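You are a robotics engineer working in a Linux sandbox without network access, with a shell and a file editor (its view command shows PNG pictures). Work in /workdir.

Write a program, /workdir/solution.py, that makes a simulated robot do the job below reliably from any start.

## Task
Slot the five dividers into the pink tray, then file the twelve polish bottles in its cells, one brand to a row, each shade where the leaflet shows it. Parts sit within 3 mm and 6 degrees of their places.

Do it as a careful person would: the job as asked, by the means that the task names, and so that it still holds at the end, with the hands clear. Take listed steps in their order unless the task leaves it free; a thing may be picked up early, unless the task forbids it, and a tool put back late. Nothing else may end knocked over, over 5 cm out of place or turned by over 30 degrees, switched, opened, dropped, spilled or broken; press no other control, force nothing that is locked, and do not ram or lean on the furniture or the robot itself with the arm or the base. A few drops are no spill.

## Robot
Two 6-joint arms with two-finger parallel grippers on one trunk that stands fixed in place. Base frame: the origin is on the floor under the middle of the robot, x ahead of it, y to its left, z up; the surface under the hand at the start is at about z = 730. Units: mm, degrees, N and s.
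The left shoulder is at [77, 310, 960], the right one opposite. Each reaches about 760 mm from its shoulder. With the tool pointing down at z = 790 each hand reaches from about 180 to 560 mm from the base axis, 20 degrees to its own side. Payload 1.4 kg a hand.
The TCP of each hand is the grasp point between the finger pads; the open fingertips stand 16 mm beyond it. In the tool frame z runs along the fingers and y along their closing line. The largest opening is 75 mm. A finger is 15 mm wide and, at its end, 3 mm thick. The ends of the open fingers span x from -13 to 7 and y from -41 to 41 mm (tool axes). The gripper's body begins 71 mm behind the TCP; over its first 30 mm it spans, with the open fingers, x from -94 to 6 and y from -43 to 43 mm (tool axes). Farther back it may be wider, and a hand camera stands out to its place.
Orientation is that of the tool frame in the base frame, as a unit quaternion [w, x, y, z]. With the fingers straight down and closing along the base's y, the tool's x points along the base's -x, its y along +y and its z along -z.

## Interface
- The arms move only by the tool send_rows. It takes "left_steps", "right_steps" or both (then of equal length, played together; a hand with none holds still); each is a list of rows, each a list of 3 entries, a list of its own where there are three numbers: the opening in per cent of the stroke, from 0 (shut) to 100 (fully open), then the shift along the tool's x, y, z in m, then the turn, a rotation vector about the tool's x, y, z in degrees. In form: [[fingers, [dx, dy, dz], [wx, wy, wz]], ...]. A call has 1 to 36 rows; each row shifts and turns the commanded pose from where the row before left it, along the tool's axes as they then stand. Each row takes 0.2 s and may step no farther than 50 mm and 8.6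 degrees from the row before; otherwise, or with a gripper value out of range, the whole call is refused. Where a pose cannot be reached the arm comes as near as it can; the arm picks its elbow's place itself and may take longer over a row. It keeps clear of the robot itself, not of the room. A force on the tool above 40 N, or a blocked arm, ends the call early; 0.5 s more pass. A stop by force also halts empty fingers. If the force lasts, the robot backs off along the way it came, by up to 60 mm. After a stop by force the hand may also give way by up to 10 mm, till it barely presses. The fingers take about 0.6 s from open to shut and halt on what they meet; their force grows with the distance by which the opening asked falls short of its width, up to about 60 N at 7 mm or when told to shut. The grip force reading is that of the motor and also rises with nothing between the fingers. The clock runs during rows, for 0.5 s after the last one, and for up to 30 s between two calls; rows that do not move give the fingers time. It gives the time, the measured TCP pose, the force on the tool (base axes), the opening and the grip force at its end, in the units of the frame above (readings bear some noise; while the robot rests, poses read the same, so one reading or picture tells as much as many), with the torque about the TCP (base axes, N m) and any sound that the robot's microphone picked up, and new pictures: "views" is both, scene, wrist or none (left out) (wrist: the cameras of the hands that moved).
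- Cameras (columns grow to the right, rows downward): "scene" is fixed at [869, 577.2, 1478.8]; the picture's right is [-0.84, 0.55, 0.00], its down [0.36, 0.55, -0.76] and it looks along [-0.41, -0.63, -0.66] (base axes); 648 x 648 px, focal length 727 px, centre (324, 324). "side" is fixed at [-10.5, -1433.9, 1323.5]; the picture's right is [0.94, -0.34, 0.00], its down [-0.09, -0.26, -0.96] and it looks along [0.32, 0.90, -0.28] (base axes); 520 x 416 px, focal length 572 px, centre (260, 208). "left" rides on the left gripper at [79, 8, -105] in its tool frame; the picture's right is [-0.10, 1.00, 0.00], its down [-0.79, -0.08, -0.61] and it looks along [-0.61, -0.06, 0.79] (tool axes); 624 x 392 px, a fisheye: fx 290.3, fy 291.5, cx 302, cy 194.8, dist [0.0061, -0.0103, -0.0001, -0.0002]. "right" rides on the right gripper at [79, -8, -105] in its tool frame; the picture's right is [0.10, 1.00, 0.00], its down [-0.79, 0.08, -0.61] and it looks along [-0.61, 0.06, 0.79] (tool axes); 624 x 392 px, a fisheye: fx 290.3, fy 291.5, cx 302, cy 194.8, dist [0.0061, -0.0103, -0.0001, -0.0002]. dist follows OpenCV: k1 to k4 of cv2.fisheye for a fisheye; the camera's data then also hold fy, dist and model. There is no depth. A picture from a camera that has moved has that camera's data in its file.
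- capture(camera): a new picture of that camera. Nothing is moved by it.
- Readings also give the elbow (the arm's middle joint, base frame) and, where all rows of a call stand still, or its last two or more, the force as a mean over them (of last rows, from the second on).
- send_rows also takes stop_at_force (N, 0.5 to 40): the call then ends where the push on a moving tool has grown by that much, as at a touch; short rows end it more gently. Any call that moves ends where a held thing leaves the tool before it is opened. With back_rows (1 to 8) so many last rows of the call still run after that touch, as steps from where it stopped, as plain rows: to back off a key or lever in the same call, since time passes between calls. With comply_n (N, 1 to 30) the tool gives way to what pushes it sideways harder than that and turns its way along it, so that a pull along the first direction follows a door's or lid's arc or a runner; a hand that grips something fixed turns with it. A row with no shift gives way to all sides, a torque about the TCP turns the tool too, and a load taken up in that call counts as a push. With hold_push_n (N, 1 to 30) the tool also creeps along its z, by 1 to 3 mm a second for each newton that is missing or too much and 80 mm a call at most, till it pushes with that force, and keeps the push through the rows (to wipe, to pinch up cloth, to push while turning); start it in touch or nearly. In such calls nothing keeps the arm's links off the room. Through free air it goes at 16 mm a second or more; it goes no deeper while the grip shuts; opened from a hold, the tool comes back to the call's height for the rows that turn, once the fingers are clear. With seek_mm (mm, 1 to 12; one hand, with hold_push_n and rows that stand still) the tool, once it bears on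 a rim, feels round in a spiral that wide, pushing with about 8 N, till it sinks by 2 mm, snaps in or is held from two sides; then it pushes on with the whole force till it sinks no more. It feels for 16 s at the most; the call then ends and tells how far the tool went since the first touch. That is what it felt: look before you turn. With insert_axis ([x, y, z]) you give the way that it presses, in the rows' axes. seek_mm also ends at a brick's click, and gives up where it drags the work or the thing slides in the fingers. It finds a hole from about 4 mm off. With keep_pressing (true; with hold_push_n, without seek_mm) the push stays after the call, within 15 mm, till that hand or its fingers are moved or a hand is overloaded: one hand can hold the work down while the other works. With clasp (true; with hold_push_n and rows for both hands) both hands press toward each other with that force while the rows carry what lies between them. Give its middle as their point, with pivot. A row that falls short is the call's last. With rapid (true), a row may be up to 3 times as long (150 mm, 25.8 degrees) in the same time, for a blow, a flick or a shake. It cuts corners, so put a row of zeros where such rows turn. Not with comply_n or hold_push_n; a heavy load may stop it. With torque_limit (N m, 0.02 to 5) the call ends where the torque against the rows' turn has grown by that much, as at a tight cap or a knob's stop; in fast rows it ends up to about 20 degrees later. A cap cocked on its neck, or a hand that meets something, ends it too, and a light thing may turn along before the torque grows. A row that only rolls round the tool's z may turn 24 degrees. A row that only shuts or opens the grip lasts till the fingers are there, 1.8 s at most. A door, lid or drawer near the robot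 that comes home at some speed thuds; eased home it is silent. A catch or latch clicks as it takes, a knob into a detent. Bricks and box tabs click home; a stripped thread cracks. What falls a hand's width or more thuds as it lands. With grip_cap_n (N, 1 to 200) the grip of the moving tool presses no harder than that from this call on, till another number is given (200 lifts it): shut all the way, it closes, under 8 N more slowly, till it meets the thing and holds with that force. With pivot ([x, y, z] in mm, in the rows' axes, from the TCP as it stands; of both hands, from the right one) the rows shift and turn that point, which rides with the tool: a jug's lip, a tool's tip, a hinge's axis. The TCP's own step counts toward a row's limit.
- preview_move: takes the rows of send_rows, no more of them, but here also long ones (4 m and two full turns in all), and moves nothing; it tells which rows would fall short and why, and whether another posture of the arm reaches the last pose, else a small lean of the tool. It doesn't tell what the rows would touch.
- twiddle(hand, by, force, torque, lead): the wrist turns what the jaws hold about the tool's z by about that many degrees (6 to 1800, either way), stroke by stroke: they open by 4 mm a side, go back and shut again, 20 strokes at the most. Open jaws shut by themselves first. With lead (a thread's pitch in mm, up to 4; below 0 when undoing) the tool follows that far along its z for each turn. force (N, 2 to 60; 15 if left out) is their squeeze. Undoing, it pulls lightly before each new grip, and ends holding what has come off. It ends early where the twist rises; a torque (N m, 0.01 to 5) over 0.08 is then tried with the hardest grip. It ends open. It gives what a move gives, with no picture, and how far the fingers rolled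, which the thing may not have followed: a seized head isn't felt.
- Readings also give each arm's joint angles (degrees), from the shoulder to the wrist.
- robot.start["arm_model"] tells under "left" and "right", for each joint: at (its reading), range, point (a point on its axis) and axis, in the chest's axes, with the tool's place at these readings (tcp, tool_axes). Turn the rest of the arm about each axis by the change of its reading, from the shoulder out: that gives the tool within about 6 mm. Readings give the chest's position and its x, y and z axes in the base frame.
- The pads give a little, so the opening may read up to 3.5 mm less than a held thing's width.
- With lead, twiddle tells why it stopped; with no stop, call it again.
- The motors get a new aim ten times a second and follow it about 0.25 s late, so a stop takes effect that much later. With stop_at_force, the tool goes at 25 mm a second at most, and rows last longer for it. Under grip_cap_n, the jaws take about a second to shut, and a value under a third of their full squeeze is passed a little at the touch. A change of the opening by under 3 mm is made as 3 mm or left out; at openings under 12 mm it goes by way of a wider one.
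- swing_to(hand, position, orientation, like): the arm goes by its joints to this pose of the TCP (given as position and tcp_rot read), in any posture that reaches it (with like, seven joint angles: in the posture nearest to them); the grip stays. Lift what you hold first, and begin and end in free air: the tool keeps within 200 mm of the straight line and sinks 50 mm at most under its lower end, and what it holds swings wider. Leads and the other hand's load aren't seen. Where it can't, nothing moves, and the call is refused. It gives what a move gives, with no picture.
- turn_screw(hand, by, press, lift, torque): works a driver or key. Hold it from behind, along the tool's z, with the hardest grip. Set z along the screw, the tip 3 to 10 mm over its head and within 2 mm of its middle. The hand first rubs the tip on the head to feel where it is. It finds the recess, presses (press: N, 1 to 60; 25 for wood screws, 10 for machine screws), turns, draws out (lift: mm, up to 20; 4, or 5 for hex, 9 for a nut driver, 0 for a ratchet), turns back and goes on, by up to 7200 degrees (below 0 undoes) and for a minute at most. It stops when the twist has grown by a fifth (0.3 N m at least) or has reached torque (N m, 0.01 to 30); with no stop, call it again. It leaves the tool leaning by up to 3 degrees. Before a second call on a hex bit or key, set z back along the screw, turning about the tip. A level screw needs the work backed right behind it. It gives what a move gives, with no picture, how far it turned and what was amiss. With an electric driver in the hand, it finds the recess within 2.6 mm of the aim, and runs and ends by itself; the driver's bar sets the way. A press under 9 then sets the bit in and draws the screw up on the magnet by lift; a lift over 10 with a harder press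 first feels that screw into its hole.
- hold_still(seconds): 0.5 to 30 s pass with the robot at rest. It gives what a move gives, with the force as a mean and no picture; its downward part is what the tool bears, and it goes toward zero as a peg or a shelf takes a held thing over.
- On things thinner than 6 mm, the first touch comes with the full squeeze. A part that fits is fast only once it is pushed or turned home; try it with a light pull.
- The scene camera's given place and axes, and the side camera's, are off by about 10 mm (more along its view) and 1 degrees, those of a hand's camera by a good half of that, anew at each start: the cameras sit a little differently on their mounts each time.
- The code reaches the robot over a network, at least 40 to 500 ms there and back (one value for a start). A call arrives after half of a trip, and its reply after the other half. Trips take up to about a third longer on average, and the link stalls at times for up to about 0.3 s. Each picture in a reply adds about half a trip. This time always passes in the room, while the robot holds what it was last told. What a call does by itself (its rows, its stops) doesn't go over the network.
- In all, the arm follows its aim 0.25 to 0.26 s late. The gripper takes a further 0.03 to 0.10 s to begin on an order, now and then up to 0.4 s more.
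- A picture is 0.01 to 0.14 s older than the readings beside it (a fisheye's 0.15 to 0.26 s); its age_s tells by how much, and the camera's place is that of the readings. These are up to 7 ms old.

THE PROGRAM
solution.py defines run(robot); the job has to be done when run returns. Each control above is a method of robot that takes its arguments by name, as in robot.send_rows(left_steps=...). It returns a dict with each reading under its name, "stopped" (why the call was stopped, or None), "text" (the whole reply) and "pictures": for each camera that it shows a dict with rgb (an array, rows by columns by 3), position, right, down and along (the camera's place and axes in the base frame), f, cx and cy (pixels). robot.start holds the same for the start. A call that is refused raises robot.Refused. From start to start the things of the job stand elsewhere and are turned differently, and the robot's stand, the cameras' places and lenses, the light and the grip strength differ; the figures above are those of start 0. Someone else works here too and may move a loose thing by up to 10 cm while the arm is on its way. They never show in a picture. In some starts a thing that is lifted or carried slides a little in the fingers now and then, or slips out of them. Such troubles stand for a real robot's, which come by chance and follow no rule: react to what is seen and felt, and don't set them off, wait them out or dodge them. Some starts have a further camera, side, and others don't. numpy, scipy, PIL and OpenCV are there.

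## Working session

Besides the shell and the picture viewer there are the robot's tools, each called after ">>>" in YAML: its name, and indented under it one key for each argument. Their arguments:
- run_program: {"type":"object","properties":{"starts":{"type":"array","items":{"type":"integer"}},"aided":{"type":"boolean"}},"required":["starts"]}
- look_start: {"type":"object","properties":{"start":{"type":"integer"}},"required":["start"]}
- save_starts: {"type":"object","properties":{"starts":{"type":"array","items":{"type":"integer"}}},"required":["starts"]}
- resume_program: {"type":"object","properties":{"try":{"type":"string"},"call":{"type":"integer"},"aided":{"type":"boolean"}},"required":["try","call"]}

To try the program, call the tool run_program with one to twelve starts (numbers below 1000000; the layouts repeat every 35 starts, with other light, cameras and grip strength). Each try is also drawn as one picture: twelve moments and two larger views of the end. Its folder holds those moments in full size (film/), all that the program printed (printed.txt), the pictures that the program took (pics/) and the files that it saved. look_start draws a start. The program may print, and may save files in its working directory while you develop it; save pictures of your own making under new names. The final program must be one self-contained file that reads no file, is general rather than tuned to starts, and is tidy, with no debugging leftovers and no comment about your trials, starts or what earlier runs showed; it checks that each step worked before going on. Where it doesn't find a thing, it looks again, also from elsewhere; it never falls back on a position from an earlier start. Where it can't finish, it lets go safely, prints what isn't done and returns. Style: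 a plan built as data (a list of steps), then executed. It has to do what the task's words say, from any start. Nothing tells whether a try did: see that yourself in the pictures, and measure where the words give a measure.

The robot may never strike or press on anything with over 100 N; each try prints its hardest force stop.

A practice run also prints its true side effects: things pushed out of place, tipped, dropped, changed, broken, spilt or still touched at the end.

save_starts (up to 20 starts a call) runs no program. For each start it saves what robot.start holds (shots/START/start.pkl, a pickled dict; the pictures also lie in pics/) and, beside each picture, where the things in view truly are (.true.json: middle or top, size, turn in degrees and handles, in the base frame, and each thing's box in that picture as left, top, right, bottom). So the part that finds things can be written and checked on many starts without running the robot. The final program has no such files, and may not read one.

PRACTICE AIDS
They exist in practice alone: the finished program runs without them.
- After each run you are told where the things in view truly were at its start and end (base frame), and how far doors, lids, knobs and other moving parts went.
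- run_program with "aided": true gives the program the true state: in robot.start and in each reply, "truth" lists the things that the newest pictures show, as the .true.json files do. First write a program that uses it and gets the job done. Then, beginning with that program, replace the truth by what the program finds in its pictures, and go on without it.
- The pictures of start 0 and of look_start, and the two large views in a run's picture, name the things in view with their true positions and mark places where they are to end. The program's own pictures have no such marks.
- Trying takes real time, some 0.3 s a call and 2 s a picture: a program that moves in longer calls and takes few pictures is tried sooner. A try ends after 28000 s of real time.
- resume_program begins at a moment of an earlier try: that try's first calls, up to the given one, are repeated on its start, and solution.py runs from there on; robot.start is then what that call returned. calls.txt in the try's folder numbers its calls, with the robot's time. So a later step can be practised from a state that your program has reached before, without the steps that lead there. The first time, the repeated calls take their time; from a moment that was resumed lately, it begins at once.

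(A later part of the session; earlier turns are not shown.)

View /workdir/v/a.png

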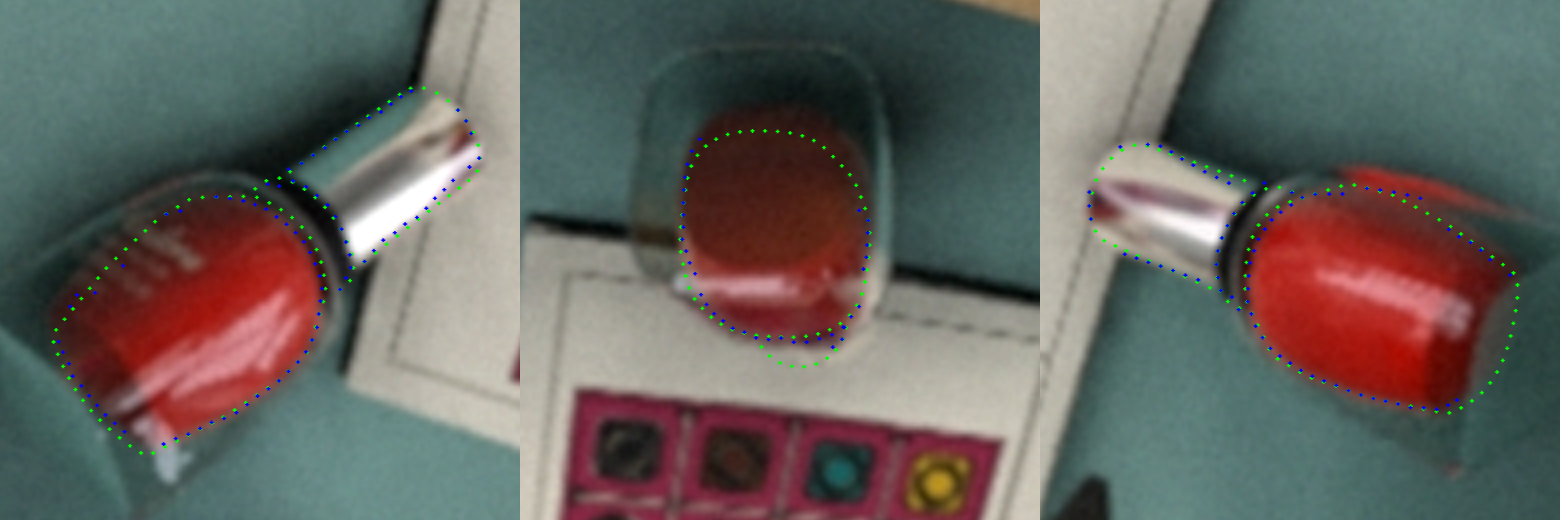

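```bash
cd /workdir && wc -l src/*.py && cat src/o_worker.py
```

```text
   180 src/a_geometry.py
   155 src/b_view.py
   115 src/c_board.py
    82 src/d_hand.py
   165 src/e_arm.py
   134 src/f_table.py
    49 src/g_solids.py
    95 src/h_things.py
    98 src/i_divider.py
   234 src/j_bottle.py
    76 src/k_leaflet.py
   118 src/l_search.py
   146 src/m_space.py
   169 src/n_scene.py
   381 src/o_worker.py
  2197 total
# ------------------------------------------------------------------ working

TOUR = (((-70, -70), 75, 290, 5), ((-60, -190), 10, 360, 5), ((20, -330), -35, 300, 10),
        ((190, -250), -10, 330, 15), ((140, -30), 45, 300, 15), ((270, -90), 0, 320, 30))
OTHER_TOUR = (((-150, -120), 30, 260, 0), ((-110, -300), -20, 260, 0), ((60, -400), -60, 260, 10), ((230, -300), -40, 260, 25),
              ((210, -130), 20, 240, 30), ((60, -20), 15, 240, 10))


class Worker:
    """Looks at the table and moves things on it, one arm at a time."""

    def __init__(self, robot):
        self.robot, self.table = robot, Table(robot)
        self.arms = [Arm(robot, name) for name in SIDES]
        self.scene = self.busy = self.held = self.hold = None

    # ---- getting about

    def travel(self, arm, q, opening, solids, load=()):
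        if self.busy not in (None, arm):
            self.park(solids)
        self.busy = arm
        stations = route(arm, q, max(opening, 0), solids, load)
        if stations is None:
            raise Mishap(f'the {arm.name} arm has no free way')
        arm.swing(stations, opening)

    def park(self, solids):
        if self.busy:
            self.travel(self.busy, rest_joints(self.busy), self.busy.opening, solids)
            self.busy = None

    @contextmanager
    def carefully(self):
        """After a mishap, raise a hand that was stopped and set anew what its rows count from."""
        try:
            yield
        except Mishap as mishap:
            print('Trouble:', mishap)
            tripped(self,mishap) #DBG
            for arm in self.arms:
                if arm.adrift:
                    with suppress(Mishap):
                        arm.glide(raised(arm.pose, HOVER), pace=8)
                    with suppress(Mishap):
                        arm.jump(np.clip(arm.q, SAFE_LOW, SAFE_HIGH))

    # ---- looking

    def look(self, arm):
        self.table.ridges = self.scene.ridges(self.held)
        view = self.table.look(arm)
        self.remember([view])
        log('look',arm.name,'b%.2f t%.2f'%(view.match['board'].share,view.match['tray'].share),'trim',difference(arm.pose,arm.pose_at(arm.link)),'tray',difference(self.table.tray,self.table.board)[[0,1,5]]) #DBG
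        return view

    def remember(self, views):
        self.scene.follow_tray()
        for thing in self.scene.things:
            if thing.pose is not None and thing is not self.held:
                thing.views = closest(thing.views + [view for view in views if view.placed], thing.middle, 8)

    def tour(self, stops):
        """Views from high over the table, by both arms; a stop is a point on the board and how to look at it."""
        board, views = self.table.board, []
        unknown = [block([-900, -900, -100], [900, 900, 94]).placed(board), block([230, -900, 0], [900, 900, 300]).placed(board)]
        for arm in sorted(self.arms, key=lambda arm: arm is not self.busy):
            pictures = []
            for (x, y), azimuth, distance, tilt in stops:
                q = vantage(arm, apply(board, np.array([x, y * arm.side, 20])), azimuth * arm.side, distance, tilt, unknown)
                if q is not None:
                    with self.carefully():
                        self.travel(arm, q, STROKE, self.scene.solids() if self.scene else unknown)
                        pictures.append((self.table.capture(arm.name), arm.link))
            if pictures and not arm.errors.records:
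                arm.mount = fit_mount([view for view, _ in pictures], arm.mount)
            views += [self.table.place_by_hand(view, arm, q) for view, q in pictures]
        return [view for view in views if view.placed]

    def recognise(self, thing, views, pose=None):
        """Fit a thing's pose to views; tells whether they show it there, or too little of that place to deny it."""
        pose = thing.pose if pose is None else pose
        fitted, match = thing.shape.fit(pose, [self.scene.sight(thing, pose, view) for view in views], self.table)
        log('recognise',thing.name,difference(fitted,pose),'%.2f'%match.share,match.expected) #DBG
        if match.share > 0.25:
            thing.pose = fitted
        return match.share > 0.25 or match.expected < 25

    def confirm(self, thing, views):
        if not self.recognise(thing, views):
            thing.missed.append(thing.pose)
            thing.pose = None
            raise Mishap(f'the {thing.name} is not where it was')

    def find_things(self, views):
        """Search fresh views for the things that are missing, and for the loose ones that they don't show where they were."""
        scene, table = self.scene, self.table
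        scene.follow_tray()
        for thing in scene.things:
            if thing.pose is None and thing.missed and table.in_tray(thing.missed[-1][:3, 3]):
                self.recognise(thing, closest(views, thing.missed[-1][:3, 3]), thing.missed[-1])
        sought = [thing for thing in scene.things if thing.pose is None
                  or not (table.in_tray(thing.middle) or self.recognise(thing, closest(views, thing.middle)))]
        dividers = [thing for thing in sought if thing in scene.dividers]
        known = [solid for thing in scene.dividers if thing not in sought for solid in thing.solids]
        poses = find_bottles([thing.name for thing in sought if thing not in dividers], views, table, scene.sheet,
                             {thing.name: thing.missed for thing in scene.bottles})
        poses.update(zip([thing.name for thing in dividers], find_dividers(views, table, [thing.shape for thing in dividers], known)))
        for thing in sought:
            if poses.get(thing.name) is not None:
                thing.pose, thing.views, thing.examined = poses[thing.name], [], False
            log('found',thing.name,None if poses.get(thing.name) is None else (thing.middle,thing.pose[:3,2])) #DBG
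        self.remember(views)

    def search(self, thing):
        """Look all over the table for a thing, and again from elsewhere; tells whether it was found."""
        views = []
        for stops in (TOUR, OTHER_TOUR):
            views += self.tour(stops)
            self.find_things(views)
            if thing.pose is not None:
                return True
        return False

    def circle(self, point, swings, distance, tilt, screens=()):
        """Views of a point, by the nearer arm and then by the other, from directions swung aside from the arms' own."""
        solids = self.scene.solids()
        for arm in sorted(self.arms, key=lambda arm: np.linalg.norm(point - shoulder(arm.side)) - 60 * (arm is self.busy)):
            for swing in swings:
                q = vantage(arm, point, bearing(point - shoulder(arm.side)) + swing, distance, tilt, solids, screens)
                if q is not None:
                    self.travel(arm, q, STROKE, solids)
                    yield self.look(arm)

    def examine(self, thing):
        """Look at a thing from several sides, to tell just how it lies or how its flat faces are turned."""
        views, point = [], apply(thing.pose, LIQUID_HEIGHT * Z)
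        for view in self.circle(point, (-50, 0, 50), 170, 15, self.scene.screens(thing)):
            views.append(view)
            if len(views) >= 3:
                self.confirm(thing, views)
                if not self.scene.has_faces(thing):
                    break
                sights = [self.scene.sight(thing, thing.pose, view) for view in thing.views]
                thing.pose, weight = thing.shape.fit_faces(thing.pose, sights)
                log('faces',thing.name,'%.1f'%bearing(thing.pose[:3,0]),'weight %.1f'%weight,len(views)) #DBG
                if weight > 4.5:
                    break
        thing.examined = True

    # ---- handling

    def grasps(self, move):
        return max(0.6, move.grip.width - 5) < move.arm.width < move.grip.width + 4

    def hover(self, move):
        pose = raised(move.thing.pose @ move.grip.taking, HOVER)
        self.travel(move.arm, move.arm.joints_for(pose), move.grip.opening, self.scene.solids())
        return self.look(move.arm)

    def take(self, move):
        """Shut the fingers on a thing; tells whether it was where the move had been planned for."""
        thing, arm, grip, planned = move.thing, move.arm, move.grip, move.thing.pose
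        view = self.hover(move)
        if thing is not self.scene.tray and not self.recognise(thing, [view]):
            self.examine(thing)
            self.hover(move)
        goal = thing.pose @ grip.taking
        thing.examined &= np.linalg.norm(thing.middle - apply(planned, thing.shape.middle)) < 5
        if np.linalg.norm(difference(thing.pose, planned)) > 5 or np.isinf(strain(arm.joints_for(goal))):
            return False
        for _ in range(3):
            arm.glide(raised(goal, HOVER / 2), goal, pace=6)
            miss = difference(inverse(goal) @ arm.pose, np.eye(4))
            log('take',thing.name,'miss',miss,'q',arm.q) #DBG
            if np.all(np.abs(miss[:3]) < (3.5, 3, 3)):
                break
            arm.glide(raised(goal, HOVER), pace=7)
        else:
            thing.examined = False
            raise Mishap(f'the fingers did not get round the {thing.name}')
        self.hold = inverse(grip.holding @ nudged(np.eye(4), miss * [1, 0, 1, 0, 1, 0]))
        arm.set_fingers(0)
        log('width %.1f/%.1f'%(arm.width,grip.width)) #DBG
        if not self.grasps(move):
            self.release(move)
            thing.examined = False
            raise Mishap(f'the fingers missed the {thing.name}')
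        self.held, arm.load = thing, thing.shape.weight
        return True

    def release(self, move):
        self.held, move.arm.load = None, 0.0
        move.arm.set_fingers(move.grip.opening)
        move.arm.glide(raised(move.arm.pose, HOVER), pace=7)

    def watch(self, arm):
        """Look at the held thing and at what lies below it."""
        view = self.look(arm)
        pose = view.tool @ self.hold
        pose, match = self.held.shape.fit_held(pose, self.scene.sight(self.held, pose, view))
        log('held',difference(inverse(view.tool)@pose@inverse(self.hold),np.eye(4)),'%.2f'%match.share,match.expected,'w %.1f'%arm.width) #DBG
        if match.share > 0.25:
            self.hold = inverse(view.tool) @ pose
        return view

    def way_to(self, move, place):
        """A function that gives the held thing's stages down to a place; those in the tray go along with it."""
        table, local = self.table, inverse(self.table.tray) @ place
        if table.in_tray(place[:3, 3]):
            return lambda: move.thing.shape.way_in(table.tray @ local, move.grip)
        return lambda: move.thing.shape.way_down(place)

    def miss(self, arm, stage):
        """How far the held thing's ends are from where a stage ends, along the axes of that pose."""
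        ends = self.held.shape.ends
        return apply(inverse(stage.poses[-1]) @ arm.pose @ self.hold, ends) - ends

    def bring(self, move, way):
        """Carry the held thing over a place and let it down there, aiming anew from each picture."""
        thing, arm = move.thing, move.arm
        load = [carried(self.hold, solid.balls()) for solid in thing.shape.solids]
        for _ in range(3):
            self.travel(arm, arm.joints_for(way()[0].poses[-1] @ inverse(self.hold)), 0, self.scene.solids(thing), load)
            self.watch(arm)
            log('over',self.miss(arm,way()[0]).ravel()) #DBG
            if np.all(np.abs(self.miss(arm, way()[0])) < way()[0].tolerance):
                break
        else:
            raise Mishap(f'the {thing.name} could not be brought over its place')
        drift = np.zeros(3)
        for attempt in range(7):
            for k in range(1, len(way())):
                arm.glide(*(way()[k].poses @ shift(-drift) @ inverse(self.hold)), pace=4)
                felt = self.miss(arm, way()[k]).mean(0)
                if way()[k].seen:
                    self.watch(arm)
                miss = self.miss(arm, way()[k])
                log('down',k,miss.ravel(),'felt',felt) #DBG
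                if np.linalg.norm(miss / way()[k].tolerance, axis=1).max() > 1 + 0.06 * attempt:
                    drift += way()[k].seen * np.clip(felt / 3, -0.7, 0.7) * [1, 1, 0]
                    break
            else:
                return
            arm.glide(raised(arm.pose, way()[0].poses[-1][2, 3] - (arm.pose @ self.hold)[2, 3]), pace=7)
            if not way()[k].seen:
                self.watch(arm)
        raise Mishap(f'the {thing.name} would not go in')

    def draw_tray(self, move):
        if self.take(move):
            move.arm.glide(move.target @ inverse(self.hold), pace=3)
            pose = move.arm.pose @ self.hold
            self.table.tray = flat_pose(*pose[:2, 3], BOARD_TOP, bearing(pose[:3, 0]))
            self.scene.follow_tray(drawn=True)
            self.release(move)
            self.look(move.arm)

    def carry(self, move):
        """Take a thing to its target, or else back to where it was, and see how it came to rest."""
        thing, arm = move.thing, move.arm
        onward = self.way_to(move, move.target)
        if not self.take(move):
            return
        for way in (onward, onward, self.way_to(move, thing.pose)):
            with self.carefully():
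                if (arm.pose @ self.hold)[2, 3] < thing.pose[2, 3] + HOVER / 2:
                    arm.glide(raised(arm.pose, HOVER), pace=7)
                self.bring(move, way)
                break
            if not self.grasps(move):
                thing.missed.append(thing.pose)
                self.held, thing.pose, arm.load = None, None, 0.0
                raise Mishap(f'the {thing.name} slipped out of the fingers')
        thing.pose, thing.views = arm.pose @ self.hold, []
        self.release(move)
        thing.examined = self.table.in_tray(thing.middle)
        if not self.recognise(thing, [self.look(arm)]):
            self.examine(thing)

    # ---- the steps of the job; each tells whether it was seen to have worked

    def pursue(self, thing, is_done):
        """Move a thing, and what is in its way, till it is seen to be as it should."""
        for _ in range(14):
            if is_done(thing) or thing.pose is None and not self.search(thing):
                break
            with self.carefully():
                move = self.prepare(thing)
                if move is None:
                    break
                if move.thing is not thing and self.scene.is_unclear(move.thing):
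                    self.examine(move.thing)
                elif not is_done(thing):
                    log('MOVE',move.thing.name,move.arm.name,'%.1f'%move.cost,'grip',move.grip.holding[:3,3],move.grip.holding[:3,2],'to',move.target[:3,3],move.target[:3,2]) #DBG
                    (self.draw_tray if move.thing is self.scene.tray else self.carry)(move)
        log('DONE' if is_done(thing) else 'FAILED',is_done.__name__,thing.name,thing.pose is not None and np.array(self.scene.misplacement(thing))) #DBG
        return is_done(thing)

    def prepare(self, thing):
        if self.scene.is_unclear(thing):
            self.examine(thing)
        return self.scene.next_move(thing)

    def stand_up(self, things):
        return all([self.pursue(thing, self.scene.is_standing) for thing in things])

    def put_in_place(self, things):
        return all([self.pursue(thing, self.scene.is_seated) for thing in things])

    def check(self, things):
        """Look at the tray from several sides, and put right what isn't in its place."""
        for _ in range(3):
            views = []
            with self.carefully():
                views += self.circle(self.table.tray[:3, 3] + 60 * Z, (-25, 25), 190, 0)
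            for thing in things:
                if thing.pose is not None and self.table.in_tray(thing.middle):
                    with self.carefully():
                        self.confirm(thing, [view for view in views if view.has_tray])
            amiss = [thing for thing in things if not self.scene.is_seated(thing)]
            log('CHECK',[t.name for t in amiss],[v.has_tray for v in views],np.array([self.scene.misplacement(t)[0] for t in things if t.pose is not None]).T) #DBG
            if not amiss or not self.put_in_place(amiss):
                return not amiss
        return True

    def survey(self):
        """Find the tray, the leaflet and the things; tells whether the leaflet could be read."""
        for arm in sorted(self.arms, key=lambda arm: -arm.side * arm.pose[1, 3]):
            with self.carefully():
                arm.jump(rest_joints(arm))
        if not self.table.locate(View(self.robot.start['pictures']['scene'])):
            self.table.locate(self.table.capture('scene'))
        views = []
        for stops in (TOUR, OTHER_TOUR):
            views += self.tour(stops)
            sheet = LEAFLET.find(views, self.table.board)
            rows = sheet is not None and LEAFLET.read(views, sheet)
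            if rows:
                self.scene = Scene(self.table, self.arms, sheet, rows)
                self.find_things(views)
                self.scene.note_feet()
                return True
        return False

    def withdraw(self):
        for _ in range(2):
            with self.carefully():
                self.park(self.scene.solids() if self.scene else [])


@dataclass
class Step:
    """One entry of the plan; the job can't go on after a vital step that failed."""
    action: object
    things: list
    vital: bool = False


def make_plan(dividers, bottles):
    return [*(Step(Worker.put_in_place, [divider], vital=True) for divider in dividers),
            Step(Worker.check, dividers, vital=True),
            Step(Worker.stand_up, bottles),
            *(Step(Worker.put_in_place, [bottle]) for bottle in bottles),
            Step(Worker.check, bottles)]


def run(robot):
    robot = debug(robot) #DBG
    worker = Worker(robot)
    if worker.survey():
        scene = worker.scene
        for step in make_plan(scene.dividers, scene.bottles):
            if not step.action(worker, step.things) and step.vital:
                break
        left = [thing.name for thing in scene.things if not scene.is_seated(thing)]
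        print('Not in place: ' + ', '.join(left) if left else 'All dividers and bottles are in their places.')
    else:
        print('Nothing is done: the leaflet could not be read.')
    worker.withdraw()
    finish(worker) #DBG
```

```bash
cd /workdir && cat src/n_scene.py src/m_space.py
```

```text
# ---------------------------------------------------------- what is where

AWKWARD, EASY, DETOUR = 4.0, 14.0, 6.0
GROUND_SOLIDS = [block([-900, -900, -100], [900, 900, MAT_TOP - BOARD_TOP]), block([*-BOARD_HALF, -100], [*BOARD_HALF, 0])]
CLUTTER = [block([-900, MAT_HALF_WIDTH + 14, -100], [900, 900, 22]).placed(turn(2, k)) for k in (0, 180)]


def cell(row, column):
    """A bottle's place in the tray's frame; rows count from the back, columns from the left."""
    return flat_pose((1 - row) * PITCH, (1.5 - column) * PITCH, TRAY_FLOOR, 0)


class Tray:
    """The tray as a thing that can be drawn nearer by one of its walls."""
    middle, weight = TRAY_HEIGHT / 2 * Z, 0.0
    solids = [Solid.upright(np.where(out[:2], TRAY_WALL / 2, TRAY_HALF), 0, TRAY_HEIGHT, 0, out[:2] * (TRAY_HALF - TRAY_WALL / 2))
              for out in FACES] + [Solid.upright(TRAY_HALF, 0, TRAY_FLOOR)]

    def grips(self, pose):
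        x, side, tilt = grid([-PITCH, 0], [-1, 1], np.arange(0, 46, 5)).T
        poses = pinch(np.c_[x, side * (TRAY_HALF[1] - TRAY_WALL / 2), 0 * x] + (TRAY_HEIGHT - 6) * Z, 0, tilt, 6)
        return Grips(poses, poses, np.full(len(poses), TRAY_WALL), tilt / 15)


class Scene:
    """The things on the table as they were last seen, and how to move one among the others."""

    def __init__(self, table, arms, sheet, rows):
        self.table, self.arms, self.sheet = table, arms, sheet
        self.tray, self.home = Thing('tray', Tray(), table.tray), table.tray
        self.dividers = [Thing(f'{size} divider {k + 1}', shape, place=slot)
                         for size, shape in (('long', LONG), ('short', SHORT)) for k, slot in enumerate(shape.slots)]
        columns = sorted(range(4), key=lambda column: abs((table.tray @ cell(1, column))[1, 3]))
        self.bottles = [Thing(names[column], BOTTLES[names[column]], place=cell(row, column))
                        for row, names in enumerate(rows) for column in columns]
        self.things, self.feet = self.dividers + self.bottles, []

    def note_feet(self):
        """The feet that the dividers stand in stay on the board."""
        self.feet = [foot.placed(thing.pose) for thing in self.dividers if thing.pose is not None for foot in thing.shape.feet]

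    def follow_tray(self, drawn=False):
        """Let the things in the tray go along with what was last learnt of its place."""
        if not drawn and np.linalg.norm(difference(self.table.tray, self.tray.pose)) > 15:
            self.home = self.table.tray @ inverse(self.tray.pose) @ self.home
        for thing in self.things:
            if thing.pose is not None and box_distance(thing.middle, self.tray.pose, TRAY_HALF) < 0:
                thing.pose = self.table.tray @ inverse(self.tray.pose) @ thing.pose
        self.tray.pose = self.table.tray

    def solids(self, *without):
        return ([solid.placed(self.table.board) for solid in GROUND_SOLIDS + CLUTTER]
                + [solid.placed(self.sheet) for solid in Leaflet.solids] + self.feet + self.screens(*without))

    def screens(self, *without):
        known = [thing for thing in (self.tray, *self.things) if thing.pose is not None and thing not in without]
        return [solid for thing in known for solid in thing.solids]

    def sight(self, thing, pose, view):
        """A copy of a view, blank where other bottles hide a thing; for a thing in the tray it goes along with the tray."""
        view, middle = copy.copy(view), apply(pose, thing.shape.middle)
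        if self.table.in_tray(middle):
            view.pose, view.tray = self.table.tray @ inverse(view.tray) @ view.pose, self.table.tray
        nearer = [other for other in self.bottles if other is not thing and other.pose is not None
                  and 0 < (other.middle - view.eye) @ unit(middle - view.eye) < np.linalg.norm(middle - view.eye)]
        view.blank(apply(other.pose, part) for other in nearer for kind, part in other.shape.brand.parts.items() if kind != 'glass')
        return view

    def ridges(self, held):
        """The top edges of the dividers that are in their slots, in the tray's frame."""
        return [thing.shape.outline.only(thing.shape.outline.kinds == 'ridge').placed(thing.place)
                for thing in self.dividers if thing is not held and self.is_seated(thing)]

    def loose_bottles(self):
        return [thing for thing in self.bottles if thing.pose is not None and not self.table.in_tray(thing.middle)]

    def misplacement(self, thing):
        """How far a thing is from its place, in millimetres and in degrees."""
        centred = shift(thing.shape.middle)
        steps = [difference(thing.pose @ centred, self.table.tray @ thing.place @ turn(2, k) @ centred) for k in thing.shape.turns]
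        if len(steps) > 4:
            return np.linalg.norm(steps[0][:3]), np.degrees(np.arccos(min(thing.pose[2, 2], 1)))
        return np.linalg.norm(steps[0][:3]), min(np.linalg.norm(step[3:]) for step in steps)

    def is_seated(self, thing):
        return thing.pose is not None and np.less(self.misplacement(thing), thing.shape.tolerance).all()

    def is_standing(self, thing):
        return thing.pose is not None and is_upright(thing.pose)

    def has_faces(self, thing):
        """Whether a thing is a standing bottle that isn't round."""
        return thing in self.bottles and self.is_standing(thing) and len(thing.shape.turns) <= 4

    def is_unclear(self, thing):
        """Whether a thing has to be looked at from several sides before it is taken."""
        return not thing.examined and (self.has_faces(thing) or not self.is_standing(thing))

    def free_spots(self, thing, radius):
        """Points on the board with nothing else within a radius."""
        points = apply(self.table.board, grid(np.arange(-130, 131, 26), np.arange(-255, 256, 30), [0]))
        balls = np.concatenate([points[:, None] + [10 * Z, 35 * Z, 60 * Z], np.zeros((len(points), 3, 1))], -1)
        return points[(clearance(balls, self.solids(thing)[2:], 99) > radius) & ~self.table.in_tray(points)]

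    def standing_places(self, thing, step):
        return (shift(self.free_spots(thing, 32))[:, None] @ turn(2, np.arange(0, 360, step))).reshape(-1, 4, 4)

    def lying_places(self, thing):
        middles = shift(self.free_spots(thing, 55) + thing.shape.brand.half[0] * Z)[:, None] @ turn(2, np.arange(0, 360, 30))
        return middles.reshape(-1, 4, 4) @ turn(1, 90) @ shift(-thing.shape.middle)

    def picks(self, thing, solids):
        """A thing's grips, and the cost of taking it in each by each arm."""
        grips = thing.shape.grips(thing.pose)
        return grips, grips.cost + work_costs(self.arms, thing.pose @ grips.taking, grips.opening, solids, True)

    def own_move(self, thing, solids, tray):
        """The first move of the easiest way that stands a thing up or takes it to its place in a tray, or None."""
        grips, picks = self.picks(thing, solids)
        upright = is_upright(thing.pose)
        goals = tray @ thing.place @ turn(2, thing.shape.turns) if upright else self.standing_places(thing, 30)
        move = choose_move(self.arms, thing, grips, picks, goals, solids)
        if isinstance(thing.shape, Divider) or not np.isfinite(picks).any() or move and move.cost < EASY:
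            return move
        stops = self.standing_places(thing, 20) if upright else self.lying_places(thing)
        some_goals = goals[::len(goals) // 40 | 1, None]
        onward = work_costs(self.arms, some_goals @ grips.holding, grips.opening, solids, upright | (grips.cost < 1)).min(1)
        detour = choose_move(self.arms, thing, grips, picks, stops, solids, onward + grips.cost + DETOUR)
        return min(filter(None, (move, detour)), key=lambda move: move.cost, default=None)

    def tray_move(self, thing, without, to_beat):
        """A move of the tray that makes a thing's own move easier and leaves it near where it was found, or None."""
        inside = [other for other in self.things if other.pose is not None and self.table.in_tray(other.middle)]
        solids, options = self.solids(self.tray, *inside, *without), []
        for pull, yaw in grid([0, 25, 42], [0, -10, 10, -20, 20]):
            target = self.home @ flat_pose(-pull, 0, 0, yaw)
            walls = [solid.placed(target) for solid in Tray.solids]
            if clearance(np.vstack([wall.balls() for wall in walls])[None], solids[2:])[0] > 6:
                move = self.own_move(thing, self.solids(self.tray, thing, *inside, *without) + walls, target)
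                options.append((move.cost + 1.5 + pull / 40 + abs(yaw) / 10 if move else np.inf, target))
        cost, target = min(options, key=lambda option: option[0], default=(np.inf, None))
        if cost >= to_beat or np.linalg.norm(difference(target, self.tray.pose)) < 7:
            return None
        return choose_move(self.arms, self.tray, *self.picks(self.tray, solids), target[None], solids)

    def clearing_move(self, bottle, sweep):
        """A move that takes a bottle out of the way of balls, or None."""
        solids = self.solids(bottle)
        if not is_upright(bottle.pose):
            return self.own_move(bottle, solids, self.table.tray)
        places = self.standing_places(bottle, 30)
        apart = np.linalg.norm(places[:, None, :2, 3] - sweep[:, :2], axis=-1) - sweep[:, 3]
        return choose_move(self.arms, bottle, *self.picks(bottle, solids), places[apart.min(1) > 40], solids)

    def next_move(self, thing):
        """The next move toward getting a thing to its place: its own, or that of the tray or of a bottle in the way."""
        direct = self.own_move(thing, self.solids(thing), self.table.tray)
        if direct and (direct.cost < AWKWARD or isinstance(thing.shape, Bottle) and is_upright(thing.pose)):
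            return direct
        others = [bottle for bottle in self.loose_bottles() if bottle is not thing]
        move = self.own_move(thing, self.solids(thing, *others), self.table.tray)
        if is_upright(thing.pose):
            move = self.tray_move(thing, others, move.cost if move else np.inf) or move
        if move is None or direct and move.thing is thing and direct.cost < move.cost + DETOUR:
            return direct
        sweep = move.sweep()
        gap, bottle = min(((clearance(sweep[None], other.solids)[0], other) for other in others),
                          key=lambda pair: pair[0], default=(99, None))
        return (self.clearing_move(bottle, sweep) or direct) if gap < 6 else move
# ---------------------------------------------------------------- planning

SAFE_LOW, SAFE_HIGH = JOINT_LOW + [3, 3, 26, 3, 3, 3], JOINT_HIGH - 3
HOVER = 36.0
TRAVEL_ROOM, CRUISING_HEIGHT = 14.0, 850.0
SIGHT = unit([-0.38, 0, 1])


def strain(q):
    """Cost of joint angles near their limits, infinite beyond them."""
    slack = np.minimum(q - SAFE_LOW, SAFE_HIGH - q)
    cost = (np.exp(-np.maximum(slack, 0) / [6, 6, 16, 6, 6, 6]) * [2, 2, 7, 2, 2, 2]).sum(-1)
    return np.where(slack.min(-1) < 0, np.inf, cost)


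def room(arm, q, width, solids, load=()):
    """Least distance of an arm at joint angles q (n, 6), with balls that it carries, from the solids and its stand."""
    frames = links(arm.side, q)
    balls = np.concatenate([*(carried(frames[k], balls) for k, balls in LINK_BALLS.items()),
                            *(carried(frames[-1], balls) for balls in (hand_balls(arm.side, width), *load))], 1)
    return np.minimum(clearance(balls, STAND), clearance(carried(arm.pose_at(q) @ inverse(frames[-1]), balls), solids))


def route(arm, goal, width, solids, load=()):
    """Joint angles to pass through on a free way to the goal, or None; an empty hand keeps above the bottles if it can."""
    ends = np.array([arm.link, goal])
    end_points, end_room = forward(arm.side, ends)[:, :3, 3], room(arm, ends, width, solids, load)
    free = {}

    def is_free(a, b, wanted):
        key = (a.tobytes(), b.tobytes(), wanted)
        if key not in free:
            q = np.linspace(a, b, int(np.abs(b - a).max() / 1.5) + 2)
            apart = np.linalg.norm(forward(arm.side, q)[:, None, :3, 3] - end_points, axis=-1)
            needed = np.minimum((end_room - 2 + wanted / 140 * apart).min(1), wanted)
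            free[key] = all((room(arm, q[k::3], width, solids, load) >= needed[k::3]).all() for k in range(min(3, len(q))))
        return free[key]

    def detours(q):
        pose = forward(arm.side, q)
        inward = -heading(bearing(pose[:3, 3] - shoulder(arm.side)))
        up, back = grid([0, 25, 55, 90, 140], [0, 25, 60, 120]).T[:, 1:, None]
        joints = backward(arm.side, shift(up * Z + back * inward) @ pose)
        return [q, *joints[np.isfinite(strain(joints))]]

    ways = [(ends[0], a, b, ends[1]) for a in detours(ends[0]) for b in detours(ends[1])]
    points = forward(arm.side, np.array(ways))[..., :3, 3] + arm.errors.usual
    legs = np.linalg.norm(np.diff(points, axis=1), axis=-1)
    too_low = np.maximum(CRUISING_HEIGHT - points[:, 1:3, 2], 0).sum(1) * np.clip(legs[:, 1] / 30 - 1, 0, 4)
    for wanted, k in itertools.product((TRAVEL_ROOM, 8, 3), np.argsort(legs.sum(1) + too_low * (not load))):
        start, a, b, end = ways[k]
        if is_free(start, a, wanted) and is_free(b, end, wanted) and is_free(a, b, wanted):
            return [q for before, q in zip(ways[k], ways[k][1:]) if np.any(q != before)]
    return None


def rest_joints(arm):
    outward = -45 * arm.side
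    return backward(arm.side, hand_pose(shoulder(arm.side) + 290 * heading(outward) + 20 * Z, outward))


def vantage(arm, point, azimuth, distance, tilt, solids, screens=()):
    """Joint angles near the wishes at which the hand's camera sees a point past the screens, or None."""
    swing, lean, farther, roll = grid(np.arange(-90, 91, 15), np.arange(-20, 61, 10), [0, 40, 80, 140], np.arange(-60, 61, 30)).T
    poses = hand_pose(0 * X, azimuth + swing, lean) @ nudged(np.eye(4), roll[:, None] * np.r_[0, 0, 0, SIGHT])
    eyes = point - (distance + farther)[:, None] * (poses[:, :3, :3] @ SIGHT)
    q = arm.joints_for(shift(eyes - poses[:, :3, :3] @ arm.mount[:3, 3]) @ poses)
    cost = strain(q) + np.abs(swing) / 20 + np.abs(lean - tilt) / 12 + farther / 30 + np.abs(roll) / 40
    share = np.linspace(0.15, 0.9, 12)[:, None]
    beams = np.concatenate([point + share * (eyes[:, None] - point), np.broadcast_to(22 * (1 - share), (len(q), 12, 1))], -1)
    cost += np.clip(-clearance(beams, screens), 0, 15) / 3
    order = np.argsort(cost)[:np.isfinite(cost).sum()]
    for first in range(0, len(order), 100):
        batch = q[order[first:first + 100]]
        free = batch[room(arm, batch, STROKE, solids) > TRAVEL_ROOM]
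        if len(free):
            return free[0]
    return None


@dataclass
class Move:
    """How a thing gets somewhere: by which arm, in which grip, and to which pose."""
    thing: Thing
    arm: Arm
    grip: Grips
    target: np.ndarray
    cost: float

    def sweep(self):
        """Balls that fill the hand where it takes the thing and where it leaves it, and the thing there."""
        tools = np.array([self.thing.pose @ self.grip.taking, self.target @ self.grip.holding])
        hand = carried(np.concatenate([tools, raised(tools, HOVER)]), hand_balls(self.arm.side, self.grip.opening))
        return np.vstack([*hand, *(solid.placed(self.target).balls() for solid in self.thing.shape.solids)])


def reach_costs(arms, tools, wanted):
    """Rough cost, for each arm, of reaching tool poses; only the wanted ones are examined."""
    wanted = np.broadcast_to(wanted, (len(arms),) + tools.shape[:-2])
    costs = np.full(wanted.shape, np.inf)
    for arm, cost, chosen in zip(arms, costs, wanted):
        cost[chosen] = strain(arm.joints_for(tools[chosen], 0))
    return costs


def work_costs(arms, tools, openings, solids, wanted):
    """Cost, for each arm, of working at tool poses among the solids, and of hovering over them."""
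    wanted, openings = np.broadcast_to(wanted, (len(arms),) + tools.shape[:-2]), np.broadcast_to(openings, tools.shape[:-2])
    costs = np.full((len(arms), openings.size), np.inf)
    tools, openings = tools.reshape(-1, 4, 4), openings.ravel()
    for arm, cost, chosen in zip(arms, costs, wanted):
        chosen = np.flatnonzero(chosen)
        for batch in np.array_split(chosen, len(chosen) // 300 + 1):
            cost[batch] = 0
            for height in (0, HOVER):
                if len(batch):
                    q = arm.joints_for(raised(tools[batch], height))
                    cost[batch] += strain(q) / 2
                    q, batch = q[np.isfinite(cost[batch])], batch[np.isfinite(cost[batch])]
                if len(batch):
                    least = room(arm, q, openings[batch], solids)
                    cost[batch] += np.where(least < 1.5, np.inf, 8 * np.exp(-np.abs(least) / 4))
                    batch = batch[np.isfinite(cost[batch])]
    return costs.reshape(wanted.shape)


def choose_move(arms, thing, grips, picks, targets, solids, onward=None):
    """The easiest move to one of the targets, or None.

    picks is the cost of taking the thing by each arm in each grip, onward that of finishing from the target."""
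    ends = [picks] if onward is None else [picks, onward]
    wanted = np.isfinite(ends).any(0)[:, None]

    def totals(costs):
        return sum((end[:, None] + costs).min((0, 2)) for end in ends)

    rough = np.concatenate([totals(reach_costs(arms, batch[:, None] @ grips.holding, wanted))
                            for batch in np.array_split(targets, len(targets) // 100 + 1)])
    order = np.argsort(rough)[:np.isfinite(rough).sum()]
    for batch in np.array_split(order, len(order) // 16 + 1)[:12] if len(order) else ():
        costs = work_costs(arms, targets[batch, None] @ grips.holding, grips.opening, solids, wanted)
        best = totals(costs).argmin()
        if np.isfinite(totals(costs)[best]):
            arm, grip = np.unravel_index((picks + costs[:, best]).argmin(), picks.shape)
            return Move(thing, arms[arm], grips[grip], targets[batch[best]], totals(costs)[best])
    return None
```

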